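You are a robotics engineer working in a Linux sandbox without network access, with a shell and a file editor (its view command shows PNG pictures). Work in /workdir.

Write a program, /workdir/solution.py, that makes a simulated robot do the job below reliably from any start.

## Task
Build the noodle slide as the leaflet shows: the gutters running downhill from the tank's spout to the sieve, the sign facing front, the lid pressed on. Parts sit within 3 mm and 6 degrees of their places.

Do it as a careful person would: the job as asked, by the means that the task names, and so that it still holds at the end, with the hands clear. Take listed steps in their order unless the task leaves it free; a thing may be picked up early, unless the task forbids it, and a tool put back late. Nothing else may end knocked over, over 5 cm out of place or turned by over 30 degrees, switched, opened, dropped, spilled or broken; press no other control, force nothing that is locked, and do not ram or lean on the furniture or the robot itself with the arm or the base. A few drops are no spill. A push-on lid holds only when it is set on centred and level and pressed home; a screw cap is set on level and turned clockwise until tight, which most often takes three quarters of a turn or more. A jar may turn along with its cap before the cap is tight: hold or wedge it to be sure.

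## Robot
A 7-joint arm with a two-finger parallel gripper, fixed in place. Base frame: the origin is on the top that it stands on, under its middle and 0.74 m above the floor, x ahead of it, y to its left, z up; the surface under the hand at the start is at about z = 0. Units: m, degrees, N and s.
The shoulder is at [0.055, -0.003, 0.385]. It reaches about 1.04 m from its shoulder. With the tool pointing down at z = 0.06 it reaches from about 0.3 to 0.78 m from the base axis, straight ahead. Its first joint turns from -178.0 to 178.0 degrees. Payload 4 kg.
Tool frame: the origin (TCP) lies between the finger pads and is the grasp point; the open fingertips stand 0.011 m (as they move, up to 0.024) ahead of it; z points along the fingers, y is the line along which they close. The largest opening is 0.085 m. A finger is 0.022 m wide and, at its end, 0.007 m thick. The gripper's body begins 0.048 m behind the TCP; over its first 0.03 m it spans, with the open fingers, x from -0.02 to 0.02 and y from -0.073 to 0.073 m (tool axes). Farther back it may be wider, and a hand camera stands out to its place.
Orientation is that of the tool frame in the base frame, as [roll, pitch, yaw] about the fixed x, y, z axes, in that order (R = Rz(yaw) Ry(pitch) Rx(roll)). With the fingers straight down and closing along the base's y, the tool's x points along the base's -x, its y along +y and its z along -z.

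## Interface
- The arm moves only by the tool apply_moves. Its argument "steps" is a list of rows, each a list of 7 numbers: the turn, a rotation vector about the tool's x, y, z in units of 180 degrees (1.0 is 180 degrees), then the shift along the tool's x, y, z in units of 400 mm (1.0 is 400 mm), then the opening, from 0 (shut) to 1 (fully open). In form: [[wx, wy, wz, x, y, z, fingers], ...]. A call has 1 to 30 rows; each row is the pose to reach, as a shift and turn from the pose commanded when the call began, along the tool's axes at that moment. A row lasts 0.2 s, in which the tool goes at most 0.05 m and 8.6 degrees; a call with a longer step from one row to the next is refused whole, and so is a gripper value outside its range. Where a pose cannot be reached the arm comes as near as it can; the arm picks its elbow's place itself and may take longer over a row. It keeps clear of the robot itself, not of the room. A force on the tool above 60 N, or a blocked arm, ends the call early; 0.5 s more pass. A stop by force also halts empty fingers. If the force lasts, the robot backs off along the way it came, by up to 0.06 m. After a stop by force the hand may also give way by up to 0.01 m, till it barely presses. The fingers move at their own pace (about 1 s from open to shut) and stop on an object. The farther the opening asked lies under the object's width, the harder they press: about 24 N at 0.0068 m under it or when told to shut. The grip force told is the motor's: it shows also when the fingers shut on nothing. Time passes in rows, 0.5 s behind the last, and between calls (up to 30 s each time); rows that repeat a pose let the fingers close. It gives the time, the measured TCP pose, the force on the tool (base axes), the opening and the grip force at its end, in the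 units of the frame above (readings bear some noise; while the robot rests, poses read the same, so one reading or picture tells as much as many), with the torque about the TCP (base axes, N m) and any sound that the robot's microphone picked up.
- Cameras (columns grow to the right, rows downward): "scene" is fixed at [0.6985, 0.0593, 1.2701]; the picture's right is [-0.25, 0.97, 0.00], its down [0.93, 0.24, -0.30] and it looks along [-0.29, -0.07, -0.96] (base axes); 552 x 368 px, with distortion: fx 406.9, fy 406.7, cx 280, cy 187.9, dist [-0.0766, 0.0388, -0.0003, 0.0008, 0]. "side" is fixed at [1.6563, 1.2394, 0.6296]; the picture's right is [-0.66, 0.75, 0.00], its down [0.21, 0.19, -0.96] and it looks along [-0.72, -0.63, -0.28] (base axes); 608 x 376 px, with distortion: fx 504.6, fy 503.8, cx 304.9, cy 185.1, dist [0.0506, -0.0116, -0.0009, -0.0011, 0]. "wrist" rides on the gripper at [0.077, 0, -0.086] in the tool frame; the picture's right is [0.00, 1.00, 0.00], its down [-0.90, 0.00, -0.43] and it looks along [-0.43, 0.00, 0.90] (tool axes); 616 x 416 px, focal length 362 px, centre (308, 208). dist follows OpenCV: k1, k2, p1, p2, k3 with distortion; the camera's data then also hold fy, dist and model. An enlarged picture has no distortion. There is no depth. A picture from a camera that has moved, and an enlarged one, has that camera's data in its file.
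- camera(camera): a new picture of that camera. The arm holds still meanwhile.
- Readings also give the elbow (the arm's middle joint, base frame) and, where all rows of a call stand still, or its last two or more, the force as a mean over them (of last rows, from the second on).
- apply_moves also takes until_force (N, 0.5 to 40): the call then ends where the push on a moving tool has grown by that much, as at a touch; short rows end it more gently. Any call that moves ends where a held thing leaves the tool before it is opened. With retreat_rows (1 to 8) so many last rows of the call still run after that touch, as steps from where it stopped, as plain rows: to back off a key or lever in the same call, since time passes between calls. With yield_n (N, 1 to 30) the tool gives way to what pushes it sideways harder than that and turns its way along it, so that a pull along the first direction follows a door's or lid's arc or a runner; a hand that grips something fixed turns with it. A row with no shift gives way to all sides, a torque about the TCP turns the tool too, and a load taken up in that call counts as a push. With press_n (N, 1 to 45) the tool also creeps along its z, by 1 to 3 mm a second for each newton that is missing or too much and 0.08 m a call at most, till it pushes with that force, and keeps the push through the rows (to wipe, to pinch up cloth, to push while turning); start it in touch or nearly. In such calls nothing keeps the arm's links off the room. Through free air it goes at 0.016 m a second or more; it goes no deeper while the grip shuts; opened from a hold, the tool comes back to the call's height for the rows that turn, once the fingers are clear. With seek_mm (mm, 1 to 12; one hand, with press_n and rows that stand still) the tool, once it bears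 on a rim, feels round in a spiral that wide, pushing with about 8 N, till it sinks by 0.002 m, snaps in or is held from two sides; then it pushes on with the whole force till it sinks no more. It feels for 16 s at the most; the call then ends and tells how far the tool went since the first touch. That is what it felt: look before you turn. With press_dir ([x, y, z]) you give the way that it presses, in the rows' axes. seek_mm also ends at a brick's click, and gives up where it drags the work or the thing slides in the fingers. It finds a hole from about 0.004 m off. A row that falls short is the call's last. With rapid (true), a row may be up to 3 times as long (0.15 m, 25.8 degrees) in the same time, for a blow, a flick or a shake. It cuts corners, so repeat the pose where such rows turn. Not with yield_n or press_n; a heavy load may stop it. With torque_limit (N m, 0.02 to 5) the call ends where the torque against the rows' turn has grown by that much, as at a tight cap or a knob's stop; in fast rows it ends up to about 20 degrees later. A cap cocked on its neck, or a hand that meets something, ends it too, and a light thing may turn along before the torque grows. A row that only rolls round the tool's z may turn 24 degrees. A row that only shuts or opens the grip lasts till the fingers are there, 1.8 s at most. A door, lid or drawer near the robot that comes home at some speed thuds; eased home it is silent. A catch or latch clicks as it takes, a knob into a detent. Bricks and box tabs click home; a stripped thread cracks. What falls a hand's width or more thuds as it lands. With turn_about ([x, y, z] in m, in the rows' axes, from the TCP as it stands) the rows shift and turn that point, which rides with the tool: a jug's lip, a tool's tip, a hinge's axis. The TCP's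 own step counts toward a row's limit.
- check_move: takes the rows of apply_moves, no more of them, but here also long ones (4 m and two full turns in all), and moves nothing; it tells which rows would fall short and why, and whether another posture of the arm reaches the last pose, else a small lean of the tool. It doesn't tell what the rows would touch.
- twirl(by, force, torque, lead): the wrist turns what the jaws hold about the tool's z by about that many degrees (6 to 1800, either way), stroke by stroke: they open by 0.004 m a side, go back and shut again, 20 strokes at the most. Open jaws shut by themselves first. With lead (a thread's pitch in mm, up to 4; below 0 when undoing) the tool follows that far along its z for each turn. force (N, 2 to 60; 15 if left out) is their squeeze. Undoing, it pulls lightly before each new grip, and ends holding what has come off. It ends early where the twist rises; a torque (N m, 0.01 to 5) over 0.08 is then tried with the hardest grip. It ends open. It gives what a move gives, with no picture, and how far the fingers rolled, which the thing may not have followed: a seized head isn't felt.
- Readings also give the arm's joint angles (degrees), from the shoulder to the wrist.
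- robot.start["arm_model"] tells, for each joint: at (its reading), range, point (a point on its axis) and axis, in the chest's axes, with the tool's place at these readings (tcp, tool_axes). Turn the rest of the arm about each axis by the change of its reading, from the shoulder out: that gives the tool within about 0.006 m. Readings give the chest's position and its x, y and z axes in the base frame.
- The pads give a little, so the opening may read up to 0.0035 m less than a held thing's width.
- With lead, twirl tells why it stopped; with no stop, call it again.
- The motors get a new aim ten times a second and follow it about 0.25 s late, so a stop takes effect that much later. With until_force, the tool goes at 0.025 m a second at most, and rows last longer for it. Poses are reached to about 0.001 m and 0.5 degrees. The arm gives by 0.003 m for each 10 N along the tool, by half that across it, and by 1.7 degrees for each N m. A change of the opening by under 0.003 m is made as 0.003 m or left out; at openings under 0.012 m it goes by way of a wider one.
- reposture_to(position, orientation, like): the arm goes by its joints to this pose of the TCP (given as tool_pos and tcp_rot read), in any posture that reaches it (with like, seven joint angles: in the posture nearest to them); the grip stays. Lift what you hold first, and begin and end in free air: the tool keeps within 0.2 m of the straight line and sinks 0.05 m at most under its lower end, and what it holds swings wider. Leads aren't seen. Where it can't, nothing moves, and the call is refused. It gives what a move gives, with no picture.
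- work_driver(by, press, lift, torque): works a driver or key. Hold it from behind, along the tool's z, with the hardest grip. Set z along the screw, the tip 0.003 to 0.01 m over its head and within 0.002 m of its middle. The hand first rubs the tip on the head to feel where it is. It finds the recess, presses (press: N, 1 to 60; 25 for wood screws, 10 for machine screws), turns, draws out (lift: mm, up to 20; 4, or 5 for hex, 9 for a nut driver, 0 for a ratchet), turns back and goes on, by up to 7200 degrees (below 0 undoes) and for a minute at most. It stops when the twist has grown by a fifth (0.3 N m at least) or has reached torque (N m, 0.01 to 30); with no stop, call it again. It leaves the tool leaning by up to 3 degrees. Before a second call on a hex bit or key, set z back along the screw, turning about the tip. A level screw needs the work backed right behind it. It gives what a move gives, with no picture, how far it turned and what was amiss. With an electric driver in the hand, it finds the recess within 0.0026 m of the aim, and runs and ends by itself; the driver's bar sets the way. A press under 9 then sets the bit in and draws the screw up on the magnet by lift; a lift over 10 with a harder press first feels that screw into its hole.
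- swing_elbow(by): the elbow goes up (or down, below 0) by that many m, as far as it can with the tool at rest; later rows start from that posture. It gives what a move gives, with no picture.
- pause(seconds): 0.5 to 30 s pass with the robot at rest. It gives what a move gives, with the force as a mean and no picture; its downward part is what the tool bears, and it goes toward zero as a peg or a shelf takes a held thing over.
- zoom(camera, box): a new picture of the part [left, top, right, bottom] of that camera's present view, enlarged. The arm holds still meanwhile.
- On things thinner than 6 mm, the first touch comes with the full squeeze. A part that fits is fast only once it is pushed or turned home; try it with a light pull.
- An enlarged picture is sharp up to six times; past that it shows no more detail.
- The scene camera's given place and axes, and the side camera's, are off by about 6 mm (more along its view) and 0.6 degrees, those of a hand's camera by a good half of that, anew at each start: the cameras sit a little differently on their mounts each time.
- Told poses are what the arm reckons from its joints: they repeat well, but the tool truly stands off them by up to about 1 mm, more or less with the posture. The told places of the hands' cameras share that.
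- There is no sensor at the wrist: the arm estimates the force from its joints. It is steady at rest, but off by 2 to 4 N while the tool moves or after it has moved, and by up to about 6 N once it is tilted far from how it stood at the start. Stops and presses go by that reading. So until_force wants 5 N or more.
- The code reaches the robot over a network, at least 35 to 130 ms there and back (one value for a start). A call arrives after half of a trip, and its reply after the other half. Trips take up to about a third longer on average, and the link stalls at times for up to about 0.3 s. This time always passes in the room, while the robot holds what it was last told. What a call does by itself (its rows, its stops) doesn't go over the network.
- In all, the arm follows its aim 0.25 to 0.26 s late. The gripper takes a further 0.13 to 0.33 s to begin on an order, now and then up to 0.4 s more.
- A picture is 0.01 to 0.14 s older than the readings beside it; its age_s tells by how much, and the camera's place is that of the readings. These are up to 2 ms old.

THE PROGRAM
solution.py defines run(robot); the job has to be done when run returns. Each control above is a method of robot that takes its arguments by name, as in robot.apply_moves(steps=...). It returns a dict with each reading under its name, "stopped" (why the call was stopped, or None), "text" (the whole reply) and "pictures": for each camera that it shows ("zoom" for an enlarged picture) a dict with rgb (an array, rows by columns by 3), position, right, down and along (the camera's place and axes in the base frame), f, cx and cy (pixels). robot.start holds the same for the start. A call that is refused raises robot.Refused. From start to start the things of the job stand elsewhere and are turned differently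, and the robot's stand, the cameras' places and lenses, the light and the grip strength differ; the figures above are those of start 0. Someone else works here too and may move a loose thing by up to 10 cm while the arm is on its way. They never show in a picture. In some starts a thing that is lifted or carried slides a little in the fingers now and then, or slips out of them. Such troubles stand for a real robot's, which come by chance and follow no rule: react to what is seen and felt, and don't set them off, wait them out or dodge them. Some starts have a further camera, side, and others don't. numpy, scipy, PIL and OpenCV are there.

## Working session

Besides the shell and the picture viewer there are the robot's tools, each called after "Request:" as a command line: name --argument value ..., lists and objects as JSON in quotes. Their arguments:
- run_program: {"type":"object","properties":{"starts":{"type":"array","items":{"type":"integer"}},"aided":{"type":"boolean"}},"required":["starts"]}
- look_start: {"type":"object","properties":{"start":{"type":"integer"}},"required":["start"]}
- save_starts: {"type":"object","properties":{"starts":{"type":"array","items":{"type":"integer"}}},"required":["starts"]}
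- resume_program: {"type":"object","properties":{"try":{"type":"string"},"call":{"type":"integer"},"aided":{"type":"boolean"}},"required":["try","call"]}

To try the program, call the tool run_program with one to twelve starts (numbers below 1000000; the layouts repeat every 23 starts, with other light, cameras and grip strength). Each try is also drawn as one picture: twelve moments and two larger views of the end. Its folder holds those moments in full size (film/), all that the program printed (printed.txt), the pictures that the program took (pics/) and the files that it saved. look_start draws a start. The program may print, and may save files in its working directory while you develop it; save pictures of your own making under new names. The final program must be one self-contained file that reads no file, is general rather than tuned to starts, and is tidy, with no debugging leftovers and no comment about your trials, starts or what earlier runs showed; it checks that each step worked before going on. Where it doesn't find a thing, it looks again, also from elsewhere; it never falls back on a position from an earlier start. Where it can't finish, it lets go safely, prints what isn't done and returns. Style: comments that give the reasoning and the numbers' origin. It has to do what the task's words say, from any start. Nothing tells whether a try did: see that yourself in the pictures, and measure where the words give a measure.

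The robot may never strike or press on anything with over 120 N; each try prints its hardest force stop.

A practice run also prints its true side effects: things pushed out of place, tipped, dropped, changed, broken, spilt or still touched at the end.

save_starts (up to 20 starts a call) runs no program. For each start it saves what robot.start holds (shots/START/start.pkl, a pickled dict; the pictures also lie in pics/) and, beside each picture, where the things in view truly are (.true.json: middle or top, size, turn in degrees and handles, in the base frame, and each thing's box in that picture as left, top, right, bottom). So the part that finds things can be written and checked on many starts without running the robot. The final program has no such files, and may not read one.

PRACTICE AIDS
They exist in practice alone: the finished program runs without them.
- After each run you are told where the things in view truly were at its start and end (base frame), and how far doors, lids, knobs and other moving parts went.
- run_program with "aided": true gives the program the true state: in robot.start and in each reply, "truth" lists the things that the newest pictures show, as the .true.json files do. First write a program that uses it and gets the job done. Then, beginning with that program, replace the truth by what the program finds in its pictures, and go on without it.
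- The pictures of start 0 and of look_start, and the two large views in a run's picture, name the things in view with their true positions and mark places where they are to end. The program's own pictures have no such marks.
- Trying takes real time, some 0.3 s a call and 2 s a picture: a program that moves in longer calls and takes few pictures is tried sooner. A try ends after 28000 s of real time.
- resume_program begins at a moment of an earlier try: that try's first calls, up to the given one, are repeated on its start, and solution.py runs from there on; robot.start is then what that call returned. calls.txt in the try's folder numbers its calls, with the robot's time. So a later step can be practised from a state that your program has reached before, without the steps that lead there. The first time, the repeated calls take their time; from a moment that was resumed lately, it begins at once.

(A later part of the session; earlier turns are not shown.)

```bash
cd /workdir && cat src/i_bench.py src/h_arm.py
```

```text
# --------------------------------------------------- what is where on the table

# Tool poses, as for unpolar, whose pictures together cover the table from right to left.
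SURVEY = [(-48, 0.37, 0.51, -7, -19, -22), (-35, 0.37, 0.5, 2, -8, 15), (0, 0.2, 0.51, 0, -20, 0),
          (27, 0.36, 0.44, -4, 3, 48), (50, 0.38, 0.52, -5, -14, -20), (82, 0.38, 0.52, -3, -15, -12)]
# Large and plain things first: what they explain can't then be mistaken for a small thing.
PARTS = [POLES[6], POLES[5], POLES[4], POLES[3], *[GUTTER] * 5, TUB, SIEVE, TANK, POLES[2], POLES[1],
         SIGN, CUP, CUP, LID]
MOUNT_ERROR = (3, 3, 6, 0.4, 0.4, 0.4)  # as stated for the hand camera
NARROW, WIDE = (1.8, 1.5, 1, 1), (7, 5, 3.5, 2.5, 2, 1.5, 1)  # how far edges are sought, in mm
# A model in its right place has 0.65 to 0.9 of its edges borne out, in a wrong place up to 0.3.
GOOD, SURE, FAIR, LIKELY, UNLIKELY = 0.65, 0.55, 0.45, 0.35, 0.2


def lookalikes(thing):
    """Its pose, and those turned about its axis or slid along it that are easily confused with it."""
    shape = thing.shape
    angles = range(0, 360, 20) if shape is TANK else {1: (0, 180), 4: (0, 30, 60)}.get(shape.turns, [0])
    slides = []
    if shape is GUTTER:
        slides = [at_mm(x=along) for along in range(-66, 67, 12)]
    elif shape.turns > 1 and lean(thing.pose) > 45:
        slides = [at_mm(z=along) for along in (-40, -26, -13, 13, 26, 40)]
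    return [thing.pose @ change for change in [turn("z", angle) for angle in angles] + slides]


def merit(thing, views, scene):
    """How well a pose fits: by its edges, the more of them the surer, and by the colours that it explains."""
    gain, behind = 0, [other for other in scene if other is not thing]
    for view in views:
        corners = view.project(apply(thing.pose, thing.shape.vertices))
        low, high = np.clip([corners.min(0), corners.max(0)], 0, view.size)
        pixels = low + (high - low) * (np.mgrid[:30, :30].reshape(2, -1).T + 0.5) / 30
        (depth, colour, _), (rest, expected, _) = (view.render(some, pixels) for some in ([thing], behind))
        # A part fills about 1.3 times the square of its radius.
        size = 1.3 * (thing.shape.radius * view.focal / np.linalg.norm(thing.middle - view.camera[:3, 3])) ** 2
        gains = view.evidence(pixels, colour) - view.evidence(pixels, expected)
        gain += (gains * (depth < rest)).mean() * np.prod(high - low) / size
    share, count = agreement(thing, views, scene)
    return (share - 0.3) * np.sqrt(count / 400) + 0.1 * gain / min(len(views), 3)


class Bench:
    """The things on the table, and the ways of looking for them."""

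    def __init__(self, robot):
        self.robot, self.arm, self.mount = robot, Arm(robot), np.eye(4)
        self.camera_in_tool = inverse(self.arm.tool) @ View(robot.start["pictures"]["wrist"], None, None).told
        self.things, self.tone, self.area, self.sweeps = [Thing(STAND)], np.zeros(3), WORK_AREA, 0
        self.table = self.leaflet = self.rack = None
        self.board, self.board_home = Thing(BOARD), None  # the board's pose as measured from many sides

    def without(self, *these):
        return [thing for thing in self.things if not any(map(thing.moves_with, these))]

    def forget(self, *these):
        self.things = self.without(*these)

    def parts(self, shape=None):
        return [thing for thing in self.things if thing.shape in ([shape] if shape else PARTS)]

    def loose(self, shape=None):
        return [thing for thing in self.parts(shape) if not thing.carrier]

    def missing(self):
        return [shape for at, shape in enumerate(PARTS) if PARTS[:at].count(shape) >= len(self.parts(shape))]

    def look(self):
        view = View(self.robot.camera(camera="wrist")["pictures"]["wrist"], None, self.mount)
        # The told place of the camera has an offset of its own; the tool's reading hasn't.
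        view.told = self.arm.tool @ self.camera_in_tool
        view.hand = Thing(self.arm.hand, self.arm.tool)
        return view.balance(self.tone)

    def sweep(self):
        """Pictures of the whole table from high up, from the nearer end on, and each time from elsewhere."""
        arm, views = self.arm, []
        aside = np.array([8, 0, 0, 0, 0, 25]) * (0, 1, -1, 0.5, -0.5)[self.sweeps % 5]
        self.sweeps += 1
        for numbers in SURVEY[::1 if arm.tool[1, 3] < 0 else -1]:
            tool = unpolar(*numbers + aside)
            if Obstacles(self.things).gaps(tool, arm.hand).min() < 0.025:
                tool = unpolar(*numbers)
            arm.travel(tool, self.things, self.area, lowest=0.44)
            arm.set_fingers(85)  # open, they hide least
            views.append(self.look())
        return views

    def close_views(self, thing, spins=(-60, 60)):
        """Close pictures of a thing, past what may hide it, with the hand spun about so; fewer where it has no room."""
        distance = max(0.2, 1.8 * thing.shape.radius * (thing is not self.board))
        tools = np.array([pose(thing.middle) @ turn("z", heading) @ turn("x", 180) @ turn("y", pitch)
                          @ shift(*-apply(self.camera_in_tool, (distance + more) * UP))
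                          for more in (0, 0.07, 0.14, 0.21) for heading in range(0, 360, 15)
                          for pitch in (0, -15, 15, -30, 30)])
        obstacles, others, views = Obstacles(self.things), Obstacles(self.without(thing)), []
        tools = [tool for tool in tools[np.isfinite(strain(tools))]
                 if obstacles.gaps(tool, self.arm.hand).min() > 0.025]
        balls = thing.shape.balls
        points = apply(thing.pose, balls[::len(balls) // 4 + 1, :3]) if thing.shape in PARTS else []
        costs = [strain(tool) + 8 * np.linalg.norm(tool[:3, 3] - thing.middle)
                 + 2 * sum(hidden(point, tool, others) for point in points) for tool in tools]
        for spin in spins if tools else []:
            tool = tools[np.argmin(costs + np.abs(polar(np.array(tools))[:, 5] - spin) / 30)]
            self.arm.travel(tool, self.things, self.area)
            views.append(self.look())
        return views

    def refine(self, thing, views, spread, guesses=(), doubt=None, axes=np.eye(3)):
        """Fits a known thing anew and tells how well it fits.

        It is sought close to its pose, then more widely round each guess, with the spread `doubt`.
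        """
        fit([thing], views, self.things, spread, NARROW, axes)
        if guesses:
            options = [(merit(thing, views, self.things) + 0.03, thing.pose)]  # a guess must do clearly better
            for thing.pose in guesses:
                fit([thing], views, self.things, doubt or spread, WIDE, axes)
                options.append((merit(thing, views, self.things), thing.pose))
            best = max(options, key=lambda option: option[0])
            thing.pose = best[1]
            if best is not options[0]:
                fit([thing], views, self.things, doubt or spread, WIDE[2:], axes)
        return agreement(thing, views, self.things)[0]

    def search(self, shape, views, scene, guesses=(), anyhow=False, reaches=(6, 4, 2.5)):
        """The thing of this shape that the views show best: as it is laid out or, if asked, lying anyhow."""
        ways, guesses = [np.eye(4), *lying_ways(shape)], [(1, guess) for guess in guesses]
        count = 5 if shape in PARTS else 15  # the parts beside the rack or the leaflet blur their outline
        laid_out = candidates(shape, resting(shape, ways if shape is SIGN else ways[:1]), views, scene, self.area, count)
        finds = [(*find, False) for find in laid_out + guesses]
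        if anyhow:
            lying = candidates(shape, resting(shape, ways, (0, BOARD_TOP)), views, scene, self.area, count)
            finds += [(*find, True) for find in lying + tumbled(shape, views, scene, self.area, count) + guesses]
        spots = [RACK_SIGN_HOLE] if shape is SIGN else RACK_HOLES if shape.turns == 4 else []
        holes = [self.rack.pose @ at_mm(*spot, RACK_TOP - TENON) for spot in spots if self.rack]
        options, known = [], Obstacles(scene)
        for score, frame, fallen in finds:
            thing = Thing(shape, frame, fallen)
            fit([thing], views, scene + [thing], *((ANYHOW, (12, 9, 6, 4, 3, 2)) if fallen else (RESTING, reaches)))
            for hole in holes:
                if apart(hole, thing.pose)[0] < 0.017 and lean(thing.pose) < 5:
                    thing.pose = nearest_alike(shape, hole, thing.pose)
                    fit([thing], views, scene + [thing], RESTING, reaches)
            if shape not in PARTS or known.overlap(thing) < 0.3:  # else its edges are another thing's
                # Free to tilt, a model fits anything a little better.
                options.append((merit(thing, views, scene + [thing]) + 0.1 * score * (shape is LEAFLET)
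                                - 0.05 * fallen, thing))
        return max(options, key=lambda option: option[0], default=(0, None))[1]

    def find(self, shape, views, guesses=(), anyhow=False, **options):
        """Adds the thing of this shape if the views show one. A fallen one gets a closer look anyway."""
        thing = self.search(shape, views, self.things, guesses, anyhow, **options)
        least = UNLIKELY if anyhow else LIKELY if shape in PARTS else 0
        if thing and agreement(thing, views, self.things + [thing])[0] > least:
            self.things.append(thing)
            return thing
        return None

    def find_room(self, views):
        self.tone = table_tone(views)
        self.area = find_table([view.balance(self.tone) for view in views])
        (back, right), (front, left) = self.area / MM
        top = at_mm((front + back) / 2, (left + right) / 2)
        self.table = Thing(Shape("table").block((front - back) / 2, (left - right) / 2, -30, 0, TABLE, top).finish())
        wall = Thing(Shape("wall").block(100, 2000, -700, 2000, UNKNOWN).finish(), at_mm(back - 115))
        self.things += [self.table, wall]  # the table stands against the wall

    def find_board(self, views):
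        options, mount, scene = [], self.mount.copy(), self.without(self.board)
        for _, frame in candidates(BOARD, [np.eye(4)], views, scene, self.area, 3):
            board, self.mount[:] = Thing(BOARD, frame), mount
            fit([board], views, scene + [board], reaches=(12, 8, 5, 3), mount=MOUNT_ERROR)
            options.append((agreement(board, views, scene + [board])[0], board.pose, self.mount.copy()))
        share, frame, self.mount[:] = max(options, key=lambda option: option[0], default=(0, None, mount))
        if share < LIKELY:
            self.mount[:] = mount
            raise Trouble("the board isn't to be seen")
        self.board.pose, self.board_home = frame, None
        if self.board not in self.things:
            self.things.append(self.board)

    def measure_board(self, views):
        """Close pictures with the hand turned three ways tell the camera mount's shift from its tilt."""
        views = views + self.close_views(self.board, (0, -100, 100))
        fit([self.board], views, self.things, reaches=(6, 4, 2.5, 1.5, 1, 1), mount=MOUNT_ERROR)
        self.board_home = self.board.pose
        for thing in self.loose() + [self.rack] * bool(self.rack):
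            fit([thing], views, self.things, ANYHOW if thing.fallen else RESTING, (4, 2.5, 1.5))

    def refit(self, thing, views):
        """Fits a loose part that may have been knocked aside or propped up; tells how well it fits."""
        before, spread = thing.pose, ANYHOW if thing.fallen else RESTING
        quality = self.refine(thing, views, spread)
        if quality < GOOD:
            quality = self.refine(thing, views, spread, lookalikes(thing), ANYHOW)
            thing.fallen |= lean(inverse(before) @ thing.pose) > 4
        return quality

    def confirm(self, thing, views):
        """Checks a new find from close by. If those pictures don't bear it out, they join a new search."""
        for spins, least in (((-60, 60), SURE), ((0, 120), FAIR), ((-120, 30), LIKELY)):
            close = self.close_views(thing, spins)
            views, thing.close_up = views + close, True
            self.refine(thing, views, ANYHOW if thing.fallen else RESTING, lookalikes(thing))
            for other in self.loose():
                if other is not thing and Obstacles([other]).part_gaps(thing.shape, thing.pose)[0] < 0.02:
                    self.refit(other, views)
            share, count = agreement(thing, close, self.things)
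            if share > least and count > 100:
                return
            self.forget(thing)
            thing = least > LIKELY and self.find(thing.shape, views, [thing.pose], anyhow=True)
            if not thing:
                return

    def survey(self, views, guesses):
        """Finds whatever has moved or isn't known; `guesses` are things as they may well be."""
        first = not self.table
        if first:
            self.find_room(views)
        if self.board not in self.things or agreement(self.board, views, self.things)[0] < LIKELY:
            self.find_board(views)
        shown = [thing for thing in self.loose() if agreement(thing, views, self.things)[1] > 50]
        gone = [thing for thing in shown if self.refit(thing, views) < FAIR]
        self.forget(*gone)
        self.leaflet = self.leaflet or self.find(LEAFLET, views, reaches=(15, 10, 6, 3))
        self.rack = self.rack or self.find(RACK, views)
        found = [self.find(shape, views, [guess.pose for guess in gone + guesses if guess.shape is shape], not first)
                 for shape in self.missing()]
        if self.board_home is None:
            if self.rack:  # which way round it stands shows once its poles are known
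                self.refine(self.rack, views, RESTING, lookalikes(self.rack))
            self.measure_board(views)
        for thing in found:
            if thing and not first:
                self.confirm(thing, views)


# ------------------------------------------------------------------------ arm

class Trouble(Exception):
    """A step didn't go as planned."""


class Arm:
    def __init__(self, robot):
        self.robot, self.opening = robot, 85
        self.load = None  # the thing in the fingers, posed in the tool frame
        self.snapped = False  # whether a snap has been heard
        self.note(robot.start)
        self.aim = self.tool  # the pose last commanded, from which the rows of a call count

    def call(self, control, **arguments):
        try:
            self.note(getattr(self.robot, control)(**arguments))
        except self.robot.Refused as refusal:
            raise Trouble(f"a move was refused: {refusal}") from refusal

    def note(self, reply):
        axes = Rotation.from_euler("xyz", reply["tcp_rot"], degrees=True).as_matrix()
        self.tool = pose(reply["tool_pos"], axes)
        self.gap, self.stopped = reply["finger_gap"] / MM, reply["stopped"]
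        self.snapped |= "snap" in reply["text"]
        # Routes take it that the elbow is up and that the wrist's joints haven't wound round.
        swivel, bend, roll = reply["joint angles"][4:]
        self.elbow_aside = np.linalg.norm(reply["elbow"] - elbow_and_wrist(self.tool)[0])
        self.wound = (abs(swivel) > 110 and abs(bend) > 30 or abs(roll - polar(self.tool)[5]) > 150
                      or self.elbow_aside > 0.25)

    @property
    def hand(self):
        gap = int(np.clip(round(self.gap), 0, 85))
        return hand_shape(gap, gap)

    def rows(self, poses, **options):
        """One call through these poses."""
        steps = np.array([twist(inverse(self.aim) @ frame) for frame in poses])
        steps = np.c_[steps[:, 3:] / np.pi, steps[:, :3] / 0.4, np.full(len(steps), self.opening / 85)]
        self.call("apply_moves", steps=steps.round(6).tolist(), **options)
        # After a stop, or at the edge of its reach, the arm's aim is where it stands. Otherwise
        # what's left is mostly friction; taking over a third of it keeps errors from adding up.
        short = self.stopped or apart(poses[-1], self.tool)[0] > 4 * MM
        self.aim = self.tool if short else between(poses[-1], self.tool, 0.3)
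        if self.load and self.gap < 1:
            raise Trouble("it has slipped out of the fingers")
        if self.stopped and not options:
            raise Trouble(self.stopped)

    def follow(self, poses, pace=0.035, **options):
        """Runs along the poses at up to `pace` a row, easing in and out of each call."""
        poses = [self.aim, *poses]
        effort = np.cumsum([0] + [max(distance / pace, angle / 6.5, 1e-6)
                                  for distance, angle in map(apart, poses, poses[1:])])
        bounds = np.linspace(0, effort[-1], 2 + int(effort[-1] / 24))
        for begin, end in zip(bounds, bounds[1:]):
            speeds = np.r_[0.3, 0.7, np.ones(max(int(np.ceil(end - begin)) - 2, 0)), 0.7, 0.3]
            marks = np.interp(begin + (end - begin) * np.cumsum(speeds) / speeds.sum(), effort, range(len(poses)))
            index = np.minimum(marks.astype(int), len(poses) - 2)
            self.rows([between(poses[at], poses[at + 1], share) for at, share in zip(index, marks - index)],
                      **options)
            if self.aim is self.tool:  # stopped, or fallen short
                return

    def go(self, target, pace=0.02):
        """Gently and straight to the target, and again if the tool ends up beside it."""
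        for allowed in (0.3, 1.2, 1.2):  # mm, and a third as many degrees
            distance, angle = apart(self.tool, target)
            if distance < allowed * MM and angle < allowed / 3:
                return
            if self.feel(target, 15, pace):
                raise Trouble("the hand or its load touched something")
        if apart(self.tool, target)[0] > 3 * MM:
            raise Trouble("the arm doesn't get there")

    def feel(self, target, force, pace):
        """Straight towards the target till the tool meets `force`; tells whether it did."""
        start = self.aim
        self.follow(line(start, target), pace, until_force=force)
        if self.stopped:  # the aim then stays on the line, as far along as the tool got
            way = (target - start)[:3, 3]
            self.aim = between(start, target, (self.tool - start)[:3, 3] @ way / (way @ way))
        return bool(self.stopped)

    def run_route(self, target, things, area, lowest=0.0):
        legs = route(self.aim, target, self.hand, self.load, Obstacles(things), area, lowest)
        if legs is None:
            raise Trouble("there is no clear way")
        for leg in legs:
            for piece in np.array_split(leg, 1 + len(leg) // 20) if len(leg) > 1 else []:
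                self.follow(piece, 0.025 if self.load else 0.035)
                if apart(self.tool, piece[-1])[0] > 0.02:
                    raise Trouble("the arm doesn't get there")
                if self.elbow_aside > 0.05:  # it lags behind when the arm turns about its base
                    self.call("swing_elbow", by=0.3)

    def unwind(self, things, area):
        """Back to the usual posture by the joints. The tool may swing wide, so this is done high up."""
        bearing, distance, height, *angles = polar(self.aim)
        if height < 0.45:
            self.run_route(unpolar(bearing, distance, 0.48, *angles), things, area)
        bearing = float(np.clip(bearing, -50, 50))
        tool = unpolar(bearing, 0.4, 0.52, 0, 0, 0)
        self.call("reposture_to", position=tool[:3, 3].tolist(), like=[bearing, 20, 0, 65, 0, 95, 0],
                  orientation=Rotation.from_matrix(tool[:3, :3]).as_euler("xyz", degrees=True).tolist())
        self.aim = self.tool

    def travel(self, target, things, area, lowest=0.0):
        if self.wound and not self.load:
            self.unwind(things, area)
        self.run_route(target, things, area, lowest)
        self.go(target)

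    def set_fingers(self, opening):
        if opening != self.opening:
            self.opening = opening
            self.rows([self.aim] * 3)
```

```bash
cd /workdir && python dev/odd.py 023_start46 | grep -E "TROUBLE|NOTE" | sed -n 20,140p | cut -c1-140
```

```text
 3 #171 PICK NOTE stock done 0 missing [] cpu 108
 4 #171 PICK NOTE dig 2p [0.199 0.497 0.018] -> 2p
 4 #171 PICK NOTE detour rack [200.1 389.8 7.4 | 0.0 -0.0 90.0]
 4 #194 PUT !! TROUBLE in put it isn't in its place
 4 #219 PUT NOTE search sieve 6 merit 2.00 agree 0.72 970 False [0.324 0.389 0.018] lean 0 T [-0.6 -0.3 0. ] yaw 0.0 tilt 0
 4 #228 PUT NOTE stock done 0 missing [] cpu 149
 5 #228 PUT NOTE dig 1p [-0.022 0.459 0.077] -> 1p
 5 #228 PUT NOTE detour rack [199.8 269.6 7.0 | 0.0 0.3 90.0]
 6 #232 PICK NOTE dig 1p [-0.024 0.458 0.077] -> 1p
 6 #232 PICK NOTE detour rack [199.8 269.6 7.0 | 0.0 0.3 90.0]
 6 #249 PUT !! TROUBLE in go the hand or its load touched something
 6 #255 PUT !! TROUBLE in go the hand or its load touched something
 6 #260 PUT !! TROUBLE in go the hand or its load touched something
 6 #263 PUT NOTE set down
 6 #286 PUT NOTE stock done 0 missing [] cpu 194
 7 #286 PUT NOTE dig 1p [0.2 0.27 0.083] -> 1p
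 7 #286 PUT NOTE detour rack [199.8 270.1 6.6 | 0.1 0.2 90.0]
 7 #301 PICK NOTE set down
 8 #301 PICK NOTE dig 1p [0.2 0.27 0.045] -> 1p
 8 #301 PICK NOTE detour rack [199.8 270.1 6.6 | 0.1 0.2 90.0]
 8 #311 PICK !! TROUBLE in lift it isn't in the fingers as it was
 8 #314 PUT !! TROUBLE in put it isn't in the fingers as it was
 8 #316 PUT !! TROUBLE in put it isn't in the fingers as it was
 8 #319 PUT NOTE set down
 8 #343 PUT NOTE search 1p 6 merit 0.42 agree 0.63 213 True [0.201 0.272 0.084] lean 4 T [ 1.3 -116.9 39.3] yaw 3.8 tilt 0
 8 #356 PUT NOTE stock done 0 missing [] cpu 252
 9 #356 PUT NOTE dig 1p [0.2 0.27 0.084] -> 1p
 9 #356 PUT NOTE detour rack [199.8 270.1 6.6 | 0.1 0.2 90.0]
 9 #370 PICK NOTE set down
 10 #370 PICK !! TROUBLE in do it doesn't stay in the fingers or where it is
 10 #373 PICK NOTE wander 2
 10 #395 PICK NOTE search 1p 6 merit 0.56 agree 0.36 380 True [0.196 0.27 0.059] lean 155 T [ -4.3 -118.8 14. ] yaw 30.2 tilt 0
 10 #404 PICK NOTE search 1p 8 merit 1.07 agree 0.63 858 True [0.2 0.27 0.084] lean 2 T [ 0.4 -119.1 39.1] yaw 4.5 tilt 0
 10 #410 PICK NOTE stock done 0 missing [] cpu 296
 11 #410 PICK NOTE dig 1p [0.2 0.27 0.084] -> 1p
 11 #410 PICK NOTE detour rack [199.8 270.1 6.6 | 0.1 0.2 90.0]
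 11 #424 PICK NOTE set down
 12 #424 PICK NOTE dig 1p [0.2 0.27 0.045] -> 1p
 12 #424 PICK NOTE detour rack [199.8 270.1 6.6 | 0.1 0.2 90.0]
 13 #457 PICK NOTE set down
 15 #492 PUT NOTE FORCED DROP cup [0.44 0.19 0.1 ]
 15 #495 PUT !! TROUBLE in travel it has slipped out of the fingers
 15 #518 PUT NOTE search 1p 6 merit 0.58 agree 0.57 277 True [0.2 0.271 0.083] lean 3 T [ 0.4 -118.3 37.8] yaw 2.3 tilt 0
 15 #518 PUT NOTE search cup 6 merit 1.74 agree 0.68 812 False [0.432 0.197 0.024] lean 0 T [-0.4 -0.9 0.2] yaw 0.0 tilt 0
 15 #532 PUT NOTE stock done 1 missing [] cpu 371
 16 #532 PUT NOTE dig 1p [0.2 0.27 0.085] -> 1p
 16 #532 PUT NOTE detour rack [199.8 269.9 6.6 | 0.2 0.3 90.1]
 16 #545 PICK NOTE set down
 17 #545 PICK NOTE dig 1p [0.197 0.27 0.043] -> 1p
 17 #545 PICK NOTE detour rack [199.8 269.9 6.6 | 0.2 0.3 90.1]
 21 #641 PICK !! TROUBLE in grasp it isn't where it was
 21 #643 PICK NOTE wander 2
 21 #665 PICK NOTE search 1p 6 merit 0.87 agree 0.64 409 True [0.201 0.269 0.083] lean 178 T [ 0.7 -119.5 38. ] yaw -0.7 tilt 0
 21 #672 PICK NOTE stock done 4 missing [] cpu 460
 22 #683 PUT NOTE FORCED DROP 1p [0.37 0.1 0.12]
 22 #691 PUT !! TROUBLE in put the hand can't put it there as it holds it
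 22 #692 PUT !! TROUBLE in put the hand can't put it there as it holds it
 22 #692 PUT !! TROUBLE in put the hand can't put it there as it holds it
 22 #695 PUT NOTE set down
 22 #717 PUT NOTE search 1p 6 merit 1.11 agree 0.51 534 True [ 0.424 -0.139 0.04 ] lean 90 T [ 224.1 -527.8 -5.1] yaw -31.4 tilt 0
 22 #726 PUT NOTE search 1p 8 merit 1.52 agree 0.52 1099 False [ 0.424 -0.139 0.04 ] lean 90 T [ 224.3 -527.5 -5.3] yaw -31.9 tilt 0
 22 #733 PUT NOTE stock done 4 missing [] cpu 499
 23 #749 PUT !! TROUBLE in put the hand can't put it there as it holds it
 23 #750 PUT !! TROUBLE in put the hand can't put it there as it holds it
 23 #750 PUT !! TROUBLE in put the hand can't put it there as it holds it
 23 #755 PUT NOTE set down
 23 #778 PUT NOTE search 1p 6 merit 0.59 agree 0.34 461 True [ 0.352 -0.099 0.041] lean 91 T [ 151.7 -488.2 -4.4] yaw -42.6 tilt 0
 23 #787 PUT NOTE search 1p 8 merit 1.22 agree 0.50 1040 False [ 0.339 -0.114 0.041] lean 90 T [ 139. -502.7 -4.4] yaw -41.7 tilt 0
 23 #794 PUT NOTE stock done 4 missing [] cpu 551
 24 #794 PUT NOTE dig 1p [ 0.339 -0.114 0.04 ] -> None
 24 #794 PUT !! TROUBLE in choose there is no way to take hold of it
 24 #821 PUT NOTE stock done 4 missing [] cpu 574
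 25 #836 PICK NOTE set down
 26 #836 PICK NOTE dig 1p [ 0.338 -0.114 0.04 ] -> None
 26 #836 PICK !! TROUBLE in choose there is no way to take hold of it
 26 #838 PICK NOTE wander 2
 26 #861 PICK NOTE stock done 4 missing [] cpu 616
 27 #878 PICK NOTE set down
 28 #878 PICK NOTE dig 1p [ 0.338 -0.115 0.039] -> None
 28 #878 PICK !! TROUBLE in choose there is no way to take hold of it
 28 #880 PICK NOTE wander 2
 28 #902 PICK NOTE stock done 4 missing [] cpu 664
 29 #919 PUT !! TROUBLE in go the hand or its load touched something
 29 #963 PUT NOTE search 1p 6 merit 0.52 agree 0.66 269 True [0.2 0.27 0.083] lean 1 T [ 0.5 -118.9 38.2] yaw 4.6 tilt 0
 29 #970 PUT NOTE stock done 4 missing [] cpu 738
 30 #970 PUT !! TROUBLE in do it doesn't stay in the fingers or where it is
```

```bash
cd /workdir && ls runs | tail -12; ls runs/023_start46 | head; grep -n "" runs/023_start46/log.txt | sed -n 1,60p | cut -c1-170
```

```text
022_start25
022_start30
022_start31
022_start32
022_start33
022_start34
023_start46
023_start47
023_start48
023_start49
023_start50
023_start51
before0.pkl
before136.pkl
before194.pkl
before249.pkl
before311.pkl
before370.pkl
before495.pkl
before53.pkl
before641.pkl
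before691.pkl
1:  #1 pause 
2: STOCK
3:  #2 t=5.4 n=6  [0.5281, 0.1825, 0.4404] F [0.6, -0.3, -1.2] gap 0.0851 q [  0  32 -40  64  20  90 144]  
4:  #3 swing_elbow 
5:  #4 t=10.1 n=11  [0.3573, 0.3781, 0.4812] F [1.1, 2.3, -1.1] gap 0.0851 q [53 17  0 73  2 82 70]  
6:  #5 t=13.5 n=11  [0.1407, 0.4535, 0.5203] F [2.2, 1.9, -1.3] gap 0.0851 q [ 68  10 -17  77   7  79 -15]  
7:  #6 t=14.9 n=4 {'until_force': 15} [0.1407, 0.4534, 0.5204] F [2.3, 2.0, -1.3] gap 0.0851 q [ 68  10 -17  77   7  79 -15]  
8:   at [0.8 0.0 0.4 | -0.2 -0.0 0.2]
9:  #7 camera 
10:  #8 t=17.5 n=10  [0.3721, 0.3299, 0.5195] F [0.3, 2.6, -0.9] gap 0.0851 q [ 48   9  -2  78   5  80 -21]  
11:  #9 t=18.9 n=4 {'until_force': 15} [0.3727, 0.3307, 0.5192] F [1.6, 2.6, -0.8] gap 0.0851 q [ 48   9  -2  78   5  79 -20]  
12:   at [-0.1 -0.5 -0.8 | 0.1 0.1 -0.1]
13:  #10 camera 
14:  #11 t=21.5 n=10  [0.3751, 0.1367, 0.4395] F [0.7, 0.9, -0.3] gap 0.0851 q [28  7  1 93  4 83 48]  
15:  #12 t=22.8 n=4 {'until_force': 15} [0.3761, 0.1368, 0.4393] F [0.2, -0.1, 0.2] gap 0.0851 q [28  7  1 93  4 83 48]  
16:   at [-0.0 -0.1 -0.7 | 0.1 -0.1 -0.2]
17:  #13 camera 
18:  #14 t=26.5 n=15  [0.3657, 0.0004, 0.5098] F [2.4, 1.2, -0.4] gap 0.0851 q [ 16 -16  10 104   5  72  -6]  
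19:  #15 t=27.8 n=4 {'until_force': 15} [0.3658, 0.0004, 0.5098] F [2.6, 1.2, -0.4] gap 0.0851 q [ 16 -16  10 104   5  72  -6]  
20:   at [-0.1 0.4 -0.2 | -0.1 -0.0 0.1]
21:  #16 camera 
22:  #17 t=30.3 n=9  [0.4032, -0.2288, 0.4999] F [2.5, 1.8, 0.5] gap 0.0851 q [-4  8 37 83 -8 83 21]  
23:  #18 t=31.6 n=4 {'until_force': 15} [0.4037, -0.2282, 0.4999] F [2.5, 1.3, 1.0] gap 0.0851 q [-4  8 37 83 -8 83 21]  
24:   at [-0.8 -0.1 -0.1 | 0.1 -0.0 -0.1]
25:  #19 camera 
26:  #20 t=34.4 n=10  [0.3471, -0.3739, 0.5098] F [1.1, 0.8, 0.0] gap 0.0851 q [ -9   9  47  84  -2  70 -15]  
27:  #21 t=35.7 n=4 {'until_force': 15} [0.3472, -0.374, 0.5101] F [0.8, 0.5, 0.4] gap 0.0851 q [ -9   9  47  84  -2  70 -15]  
28:   at [-0.1 0.4 0.1 | -0.1 0.2 0.0]
29:  #22 camera 
30:   find leaflet [88.2 -417.5 -3.5 | -0.0 -0.0 -3.3]
31:   find rack [169.9 359.6 0.2 | 0.0 -0.0 90.0]
32:   find 6-ring pole [140.5 329.6 7.2 | 0.1 -0.0 1.5]
33:   find 5-ring pole [139.9 269.6 7.2 | 0.1 0.0 2.8]
34:   find 4-ring pole [140.8 389.6 7.2 | 0.0 -0.0 -2.8]
35:   find 3-ring pole [200.0 329.6 7.2 | 0.0 0.0 3.8]
36:   find gutter [260.5 -406.2 0.1 | 0.0 0.0 76.4]
37:   find gutter [344.5 -425.0 0.1 | 0.0 0.0 90.5]
38:   find gutter [424.5 -446.5 0.1 | -0.0 0.0 85.8]
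39:   find gutter [156.9 -408.4 0.1 | 0.0 0.0 91.0]
40:   find gutter [546.0 -499.2 -0.0 | -0.0 -0.0 -102.2]
41:   find tub [317.5 253.0 0.3 | 0.0 0.0 1.8]
42:   find sieve [308.2 439.7 0.2 | 0.0 -0.0 0.4]
43:   find tank [210.7 -579.1 -0.0 | -0.0 -0.0 -160.5]
44:   find 2-ring pole [200.3 495.4 -0.0 | -0.0 -0.0 25.4]
45:   find 1-ring pole [-36.4 454.7 0.0 | -0.0 -0.0 26.0]
46:   find sign [12.0 394.8 13.4 | 15.1 122.5 117.3]
47:   find cup [508.8 144.4 0.3 | -0.0 -0.0 1.4]
48:   find cup [519.0 272.8 0.2 | -0.0 -0.0 -5.6]
49:   find lid [495.8 506.7 0.0 | 0.0 -0.0 -0.6]
50:   refine rack q=0.86 [0.1 -0.0 0.1 | 0.0 0.0 0.0] 
51:  #23 t=65.9 n=10  [0.3768, -0.2092, 0.2982] F [1.2, -0.3, 1.6] gap 0.0851 q [ -2  18  37 110  -9  54   1]  
52:  #24 swing_elbow 
53:  #25 t=70.1 n=9  [0.3441, -0.0762, 0.1058] F [1.2, 0.9, -0.1] gap 0.0851 q [-16  41  -1 121   1  34  -1]  
54:  #26 t=71.4 n=4 {'until_force': 15} [0.3444, -0.0764, 0.1057] F [1.6, 0.7, 0.0] gap 0.0851 q [-16  41  -1 121   1  34  -1]  
55:   at [-0.5 0.1 0.1 | -0.1 0.1 0.0]
56:  #27 camera 
57:  #28 t=75.8 n=19  [0.2935, -0.1013, 0.1741] F [1.0, 1.3, -0.9] gap 0.0851 q [ -1  22  29 141 -29  22 -64]  
58:  #29 swing_elbow 
59:  #30 t=78.0 n=4 {'until_force': 15} [0.2935, -0.1009, 0.1741] F [1.2, 2.8, 0.1] gap 0.0851 q [  0  22  30 140 -28  23 -65]  
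60:   at [-0.2 -0.4 -0.2 | 0.1 -0.1 -0.1]
```

View /workdir/start0/pics/000_scene.png

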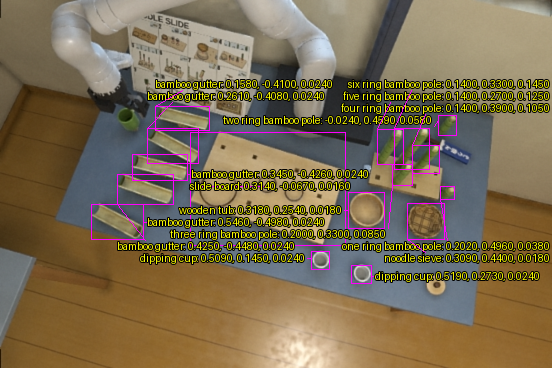

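```bash
cd /workdir && cat dev/hook.py && cat dev/lib.py && cat dev/t_hunt.py && ls dev
```

```text
# ===== development harness
import pickle as _pk, time as _tm, traceback as _tb
_LOG=open('log.txt','w'); _STATE=[]; _N=[0]; _JOB=[None]; _TRUTH=[None]
np.set_printoptions(precision=4,suppress=True,linewidth=200)
def log(*a): print(*a,file=_LOG,flush=True)
def _fmt(T):
    t=twist(T); return '['+' '.join(f'{x*1e3:.1f}' for x in t[:3])+' | '+' '.join(f'{x:.1f}' for x in np.degrees(t[3:]))+']'
def _delta(a,b):
    return '['+' '.join(f'{x*1e3:.1f}' for x in (b-a)[:3,3])+' | '+' '.join(f'{x:.1f}' for x in np.degrees(Rotation.from_matrix(b[:3,:3]@a[:3,:3].T).as_rotvec()))+']'
_TN={'board':'slide board','gutter':'bamboo gutter','tub':'wooden tub','sieve':'noodle sieve','cup':'dipping cup'}
_TN.update({f'{k+1}-ring pole':w+' ring bamboo pole' for k,w in enumerate('one two three four five six'.split())})
def _err(th):
    c=[t for t in _TRUTH[0] or [] if t['name']==_TN.get(th.shape.name)]
    if not c: return ''
    t=min(c,key=lambda t:np.linalg.norm(th.middle-t['centre'])); yaw=np.degrees(np.arctan2(th.pose[1,0],th.pose[0,0]))-t['yaw']; n=th.shape.turns
    return f" TRUE-err {np.round((th.middle-t['centre'])*1e3,1)} yaw {wrap(yaw*n)/n if n else 0:.1f} tilt {t['tilt']}"
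class _Proxy:
    def __init__(s,r): s.r=r; s.start=r.start; s.Refused=r.Refused
    def __getattr__(s,name):
        def call(**kw):
            _N[0]+=1; r=getattr(s.r,name)(**kw)
            if r.get('truth'): _TRUTH[0]=r['truth']
            if name=='apply_moves':
                extra=[l for l in r['text'].split('\n') if not l.startswith(('joints allow','chest','mean force','time:','tool_pos','tcp_rot','contact_force','moment','finger_gap','grip_force','joint angles','elbow'))]
                log(f"  #{_N[0]} t={r['time']} n={len(kw['steps'])}",{k:v for k,v in kw.items() if k!='steps'} or '',r['tool_pos'],'F',r['contact_force'],'gap',r['finger_gap'],'q',np.round(r['joint angles']).astype(int),(r['stopped'] or '')[:40],' '.join(x for x in extra if x!=r['stopped'])[:300])
            else: log(f'  #{_N[0]} {name}',r['text'][:400] if name=='check_move' else '')
            return r
        return call
def _wrap(cls,name,after=None,before=None):
    f=getattr(cls,name,None)
    if f is None: return
    def g(self,*a,**k):
        pre=before(self,*a,**k) if before else None
        try: r=f(self,*a,**k)
        except Trouble as e:
            if not getattr(e,'logged',0): log('!! TROUBLE in',name,e); print('T',_N[0],name,str(e)[:40]); e.logged=1
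            raise
        if after: after(self,r,pre,*a,**k)
        return r
    setattr(cls,name,g)
def _snap(s): return dict(things=[(t.shape.name,t.pose.copy()) for t in s.things],mount=s.mount.copy(),tone=s.tone,area=s.area)
def _looked(s,v,pre):
    if _STATE: _STATE[-1]['after']=pre
    _STATE.append(dict(call=_N[0],told=v.told,tool=s.arm.tool,gap=s.arm.gap,load=s.arm.load and (s.arm.load.shape.name,s.arm.load.pose),before=pre,fits=[]))
_wrap(Bench,'look',_looked,_snap)
def _refined(s,r,pre,th,views,*a,**k):
    log('   refine',th.shape.name,f'q={r:.2f}',_delta(pre,th.pose),_err(th))
    if len(views)==1 and (not _STATE[-1]['fits'] or _STATE[-1]['fits'][0][0]==th.shape.name): _STATE[-1]['fits'].append((th.shape.name,pre,th.pose.copy(),r))
_wrap(Bench,'refine',_refined,lambda s,th,*a,**k:th.pose.copy())
_wrap(Bench,'find',lambda s,r,pre,sh,*a,**k:log('   find',sh.name,r and _fmt(r.pose)))
_wrap(Bench,'measure_board',lambda s,r,pre,v:log('SURVEY mount',_fmt(s.mount),'tone',s.tone,'area',s.area.ravel(),'board',_fmt(s.board.pose),_err(s.board),'cpu',round(_tm.process_time())))
_wrap(Job,'check_carrier',lambda s,r,pre,c,v,*a:log('   board',_delta(s.board_home,s.board.pose),'agree %.2f %d'%agreement(s.board,[v],s.things)))
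_wrap(Job,'grasp',None,lambda s,th,g,*a:log(' PICK',th.shape.name,_fmt(th.pose),'width',g.width,'opening',g.opening,'polar',polar(th.pose@g.pose).round(2)))
_wrap(Job,'put',None,lambda s,seats:log(' PUT',s.held.shape.name,'on',seats and seats[0].carrier.shape.name,len(seats)))
_wrap(Job,'take_stock',lambda s,*a:log('NOTE stock done',sum(bool(x.part) for x in s.steps),'missing',[x.name for x in s.missing()],'cpu',round(_tm.process_time())),lambda s:log(' STOCK'))
_wrap(Job,'set_down',lambda s,*a:log('NOTE set down')); _wrap(Job,'choose',lambda s,r,pre,st,g:log('NOTE detour',r[2].carrier.shape.name,_fmt(r[2].pose)) if r[2] is not g else None)
_wrap(Job,'recheck',lambda s,r,pre,st,v:None if st.seen else log('NOTE recheck',st.shape.name,st.where,'kept' if st.part else 'LOOSE')); _wrap(Job,'straighten',None,lambda s,st:log('NOTE straighten',st.shape.name)); _wrap(Job,'lift'); _wrap(Job,'empty_hand'); _wrap(Arm,'unwind',lambda s,*a:log('NOTE unwind'))
_wander=wander
def wander(*a):
    r=_wander(*a); log('NOTE wander',r and len(r)); return r
_wrap(Bench,'search',lambda s,r,pre,sh,v,sc,*a,**k:log('NOTE search',sh.name,len(v),*(['merit %.2f agree %.2f %d'%(merit(r,v,sc+[r]),*agreement(r,v,sc+[r])),r.fallen,r.middle.round(3),'lean %.0f'%lean(r.pose),_err(r)] if r else [None])) if s.board_home is not None else None)
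_wrap(Job,'dig_out',lambda s,r,pre,th,*a:log('NOTE dig',th.shape.name,th.middle.round(3),'->',r and r[0].shape.name))
_wrap(Job,'do',None,lambda s,st:log('STEP',st.shape.name,st.where,'cpu',round(_tm.process_time())))
_wrap(Arm,'feel',lambda s,r,pre,t,f,*a,**k:log('   feel',r,'left',_delta(t,s.tool)) if f!=15 or r else None)
_wrap(Arm,'go',lambda s,r,pre,t,*a,**k:log('   at',_delta(t,s.tool)) if apart(t,s.tool)[0]>.0003 else None)
_wrap(Arm,'travel')
_wrap(Job,'__init__',lambda s,*a:_JOB.__setitem__(0,s))
def _keep(s,r,pre):
    _pk.dump(dict(_snap(s),fallen=[t.fallen for t in s.things],parts=[s.things.index(x.part) if x.part in s.things else None for x in s.steps],tool=s.arm.tool,truth=_TRUTH[0]),open(f'stock{_N[0]}.pkl','wb'))
_wrap(Job,'take_stock',_keep)
_wrap(Job,'empty_hand',None,lambda s:_pk.dump(dict(_snap(s),held=s.held and s.things.index(s.held),parts=[s.things.index(x.part) if x.part in s.things else None for x in s.steps],sweeps=s.sweeps),open(f'before{_N[0]}.pkl','wb')))
_run=run
def run(robot):
    try: _run(_Proxy(robot))
    except Exception as e: log(_tb.format_exc()); print('EXC',_N[0],repr(e)[:150])
    finally:
        if _STATE: _STATE[-1]['after']=_snap(_JOB[0])
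        _pk.dump(_STATE,open('state.pkl','wb')); print('calls',_N[0],'cpu',round(_tm.process_time()))
"""Loads the source sections into one namespace for offline work."""
import glob,sys
sys.path.insert(0,'/workdir/dev')
def source(upto='z'):
    return ''.join(open(f).read() for f in sorted(glob.glob('/workdir/src/*.py')) if f.split('/')[-1][0]<=upto)
open('/workdir/dev/_all.py','w').write(source())
from _all import *
import pickle,json,time
np.set_printoptions(precision=4,suppress=True,linewidth=170)
from rep import *
import re,_all
def bench_of(r,W):
    b=Job.__new__(Job); b.things=W; b.area=r.final['area']; b.rack=next((t for t in W if t.shape is RACK),None); return b
def cases(run):
    """(shape, sweep calls, close calls, truth, scene) after each drop"""
    r=Run(run); L=open(r.dir+'/log.txt').read().split('\n'); out=[]
    for i,l in enumerate(L):
        m=re.match(r'NOTE FORCED DROP (.*) \[',l)
        if not m: continue
        i=next(k for k in range(i,len(L)) if L[k].startswith(' STOCK')); j=next(k for k in range(i,len(L)) if L[k].startswith('NOTE stock done'))
        cams=[int(x.split()[0][1:]) for x in L[i:j] if x.endswith('camera ')]
        last=[int(x.split()[0][1:]) for x in L[:j] if x.startswith('  #')][-1]
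        st=pickle.load(open(f'{r.dir}/stock{last}.pkl','rb')); sh=SH[m.group(1)]
        W=r.things(r.view(cams[0]).state['before'])
        known=[t.pose for t in W if t.shape is sh]
        new=[p for n,p in st['things'] if n==sh.name and all(apart(p,q)[0]>.01 for q in known)]
        out.append((r,sh,cams[:6],cams[6:8],new,W))
    return out
def test(r,sh,sw,cl,new,W,close=False):
    views=[r.view(c) for c in sw+(cl if close else [])]; t0=time.time(); res=[]
    def spy(t,v,s):
        m=merit(t,v,s); res.append((m-.05*t.fallen,*agreement(t,v,s),t)); return m
    _all.merit=spy; bench_of(r,W).search(sh,views,W,(),True); _all.merit=merit
    res.sort(key=lambda x:-x[0])
    def d(t,p): return apart(p@shift(*sh.centre),nearest_alike(sh,t.pose,p)@shift(*sh.centre))
    def err(t):
        if not new: return f'{t.middle.round(3)} lean {lean(t.pose):.0f}'
        e=min(d(t,p) for p in new); return f'{e[0]*1e3:.0f}mm/{e[1]:.0f}'
    res=res[:1]+[x for x in res if d(x[3],res[0][3].pose)[0]>.006 or d(x[3],res[0][3].pose)[1]>25][:1]
    print(r.dir[-7:],sw[0],sh.name,f'{time.time()-t0:.0f}s',' | '.join(f'm{m:.2f} a{a:.2f} n{n} f{t.fallen:d} {err(t)}' for m,a,n,t in res),flush=True)
if __name__=='__main__':
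    for run in sys.argv[2:]:
        for c in cases(run): test(*c,close=sys.argv[1]=='c')
_all.py
base.py
boot.pkl
brief.py
cache
cal3.pkl
colours0.pkl
ed.py
f0.txt
f1.txt
geo.py
gmm.py
hook.py
kin.py
lib.py
m_board.py
m_env.py
m_more.py
m_parts.py
metro.py
montage.py
odd.py
raw.py
rep.py
show.py
t_boot.py
t_cand.py
t_choose.py
t_cls.py
t_col.py
t_dbg.py
t_dig.py
t_find.py
t_fing.py
t_hand.py
t_hunt.py
t_joints.py
t_leaf.py
t_motion.py
t_plan.py
t_prof.py
t_sign.py
t_train.py
t_train2.py
truth.py
vis.py
x_drop.py
x_elbow.py
x_prec.py
zoomfit.py
```

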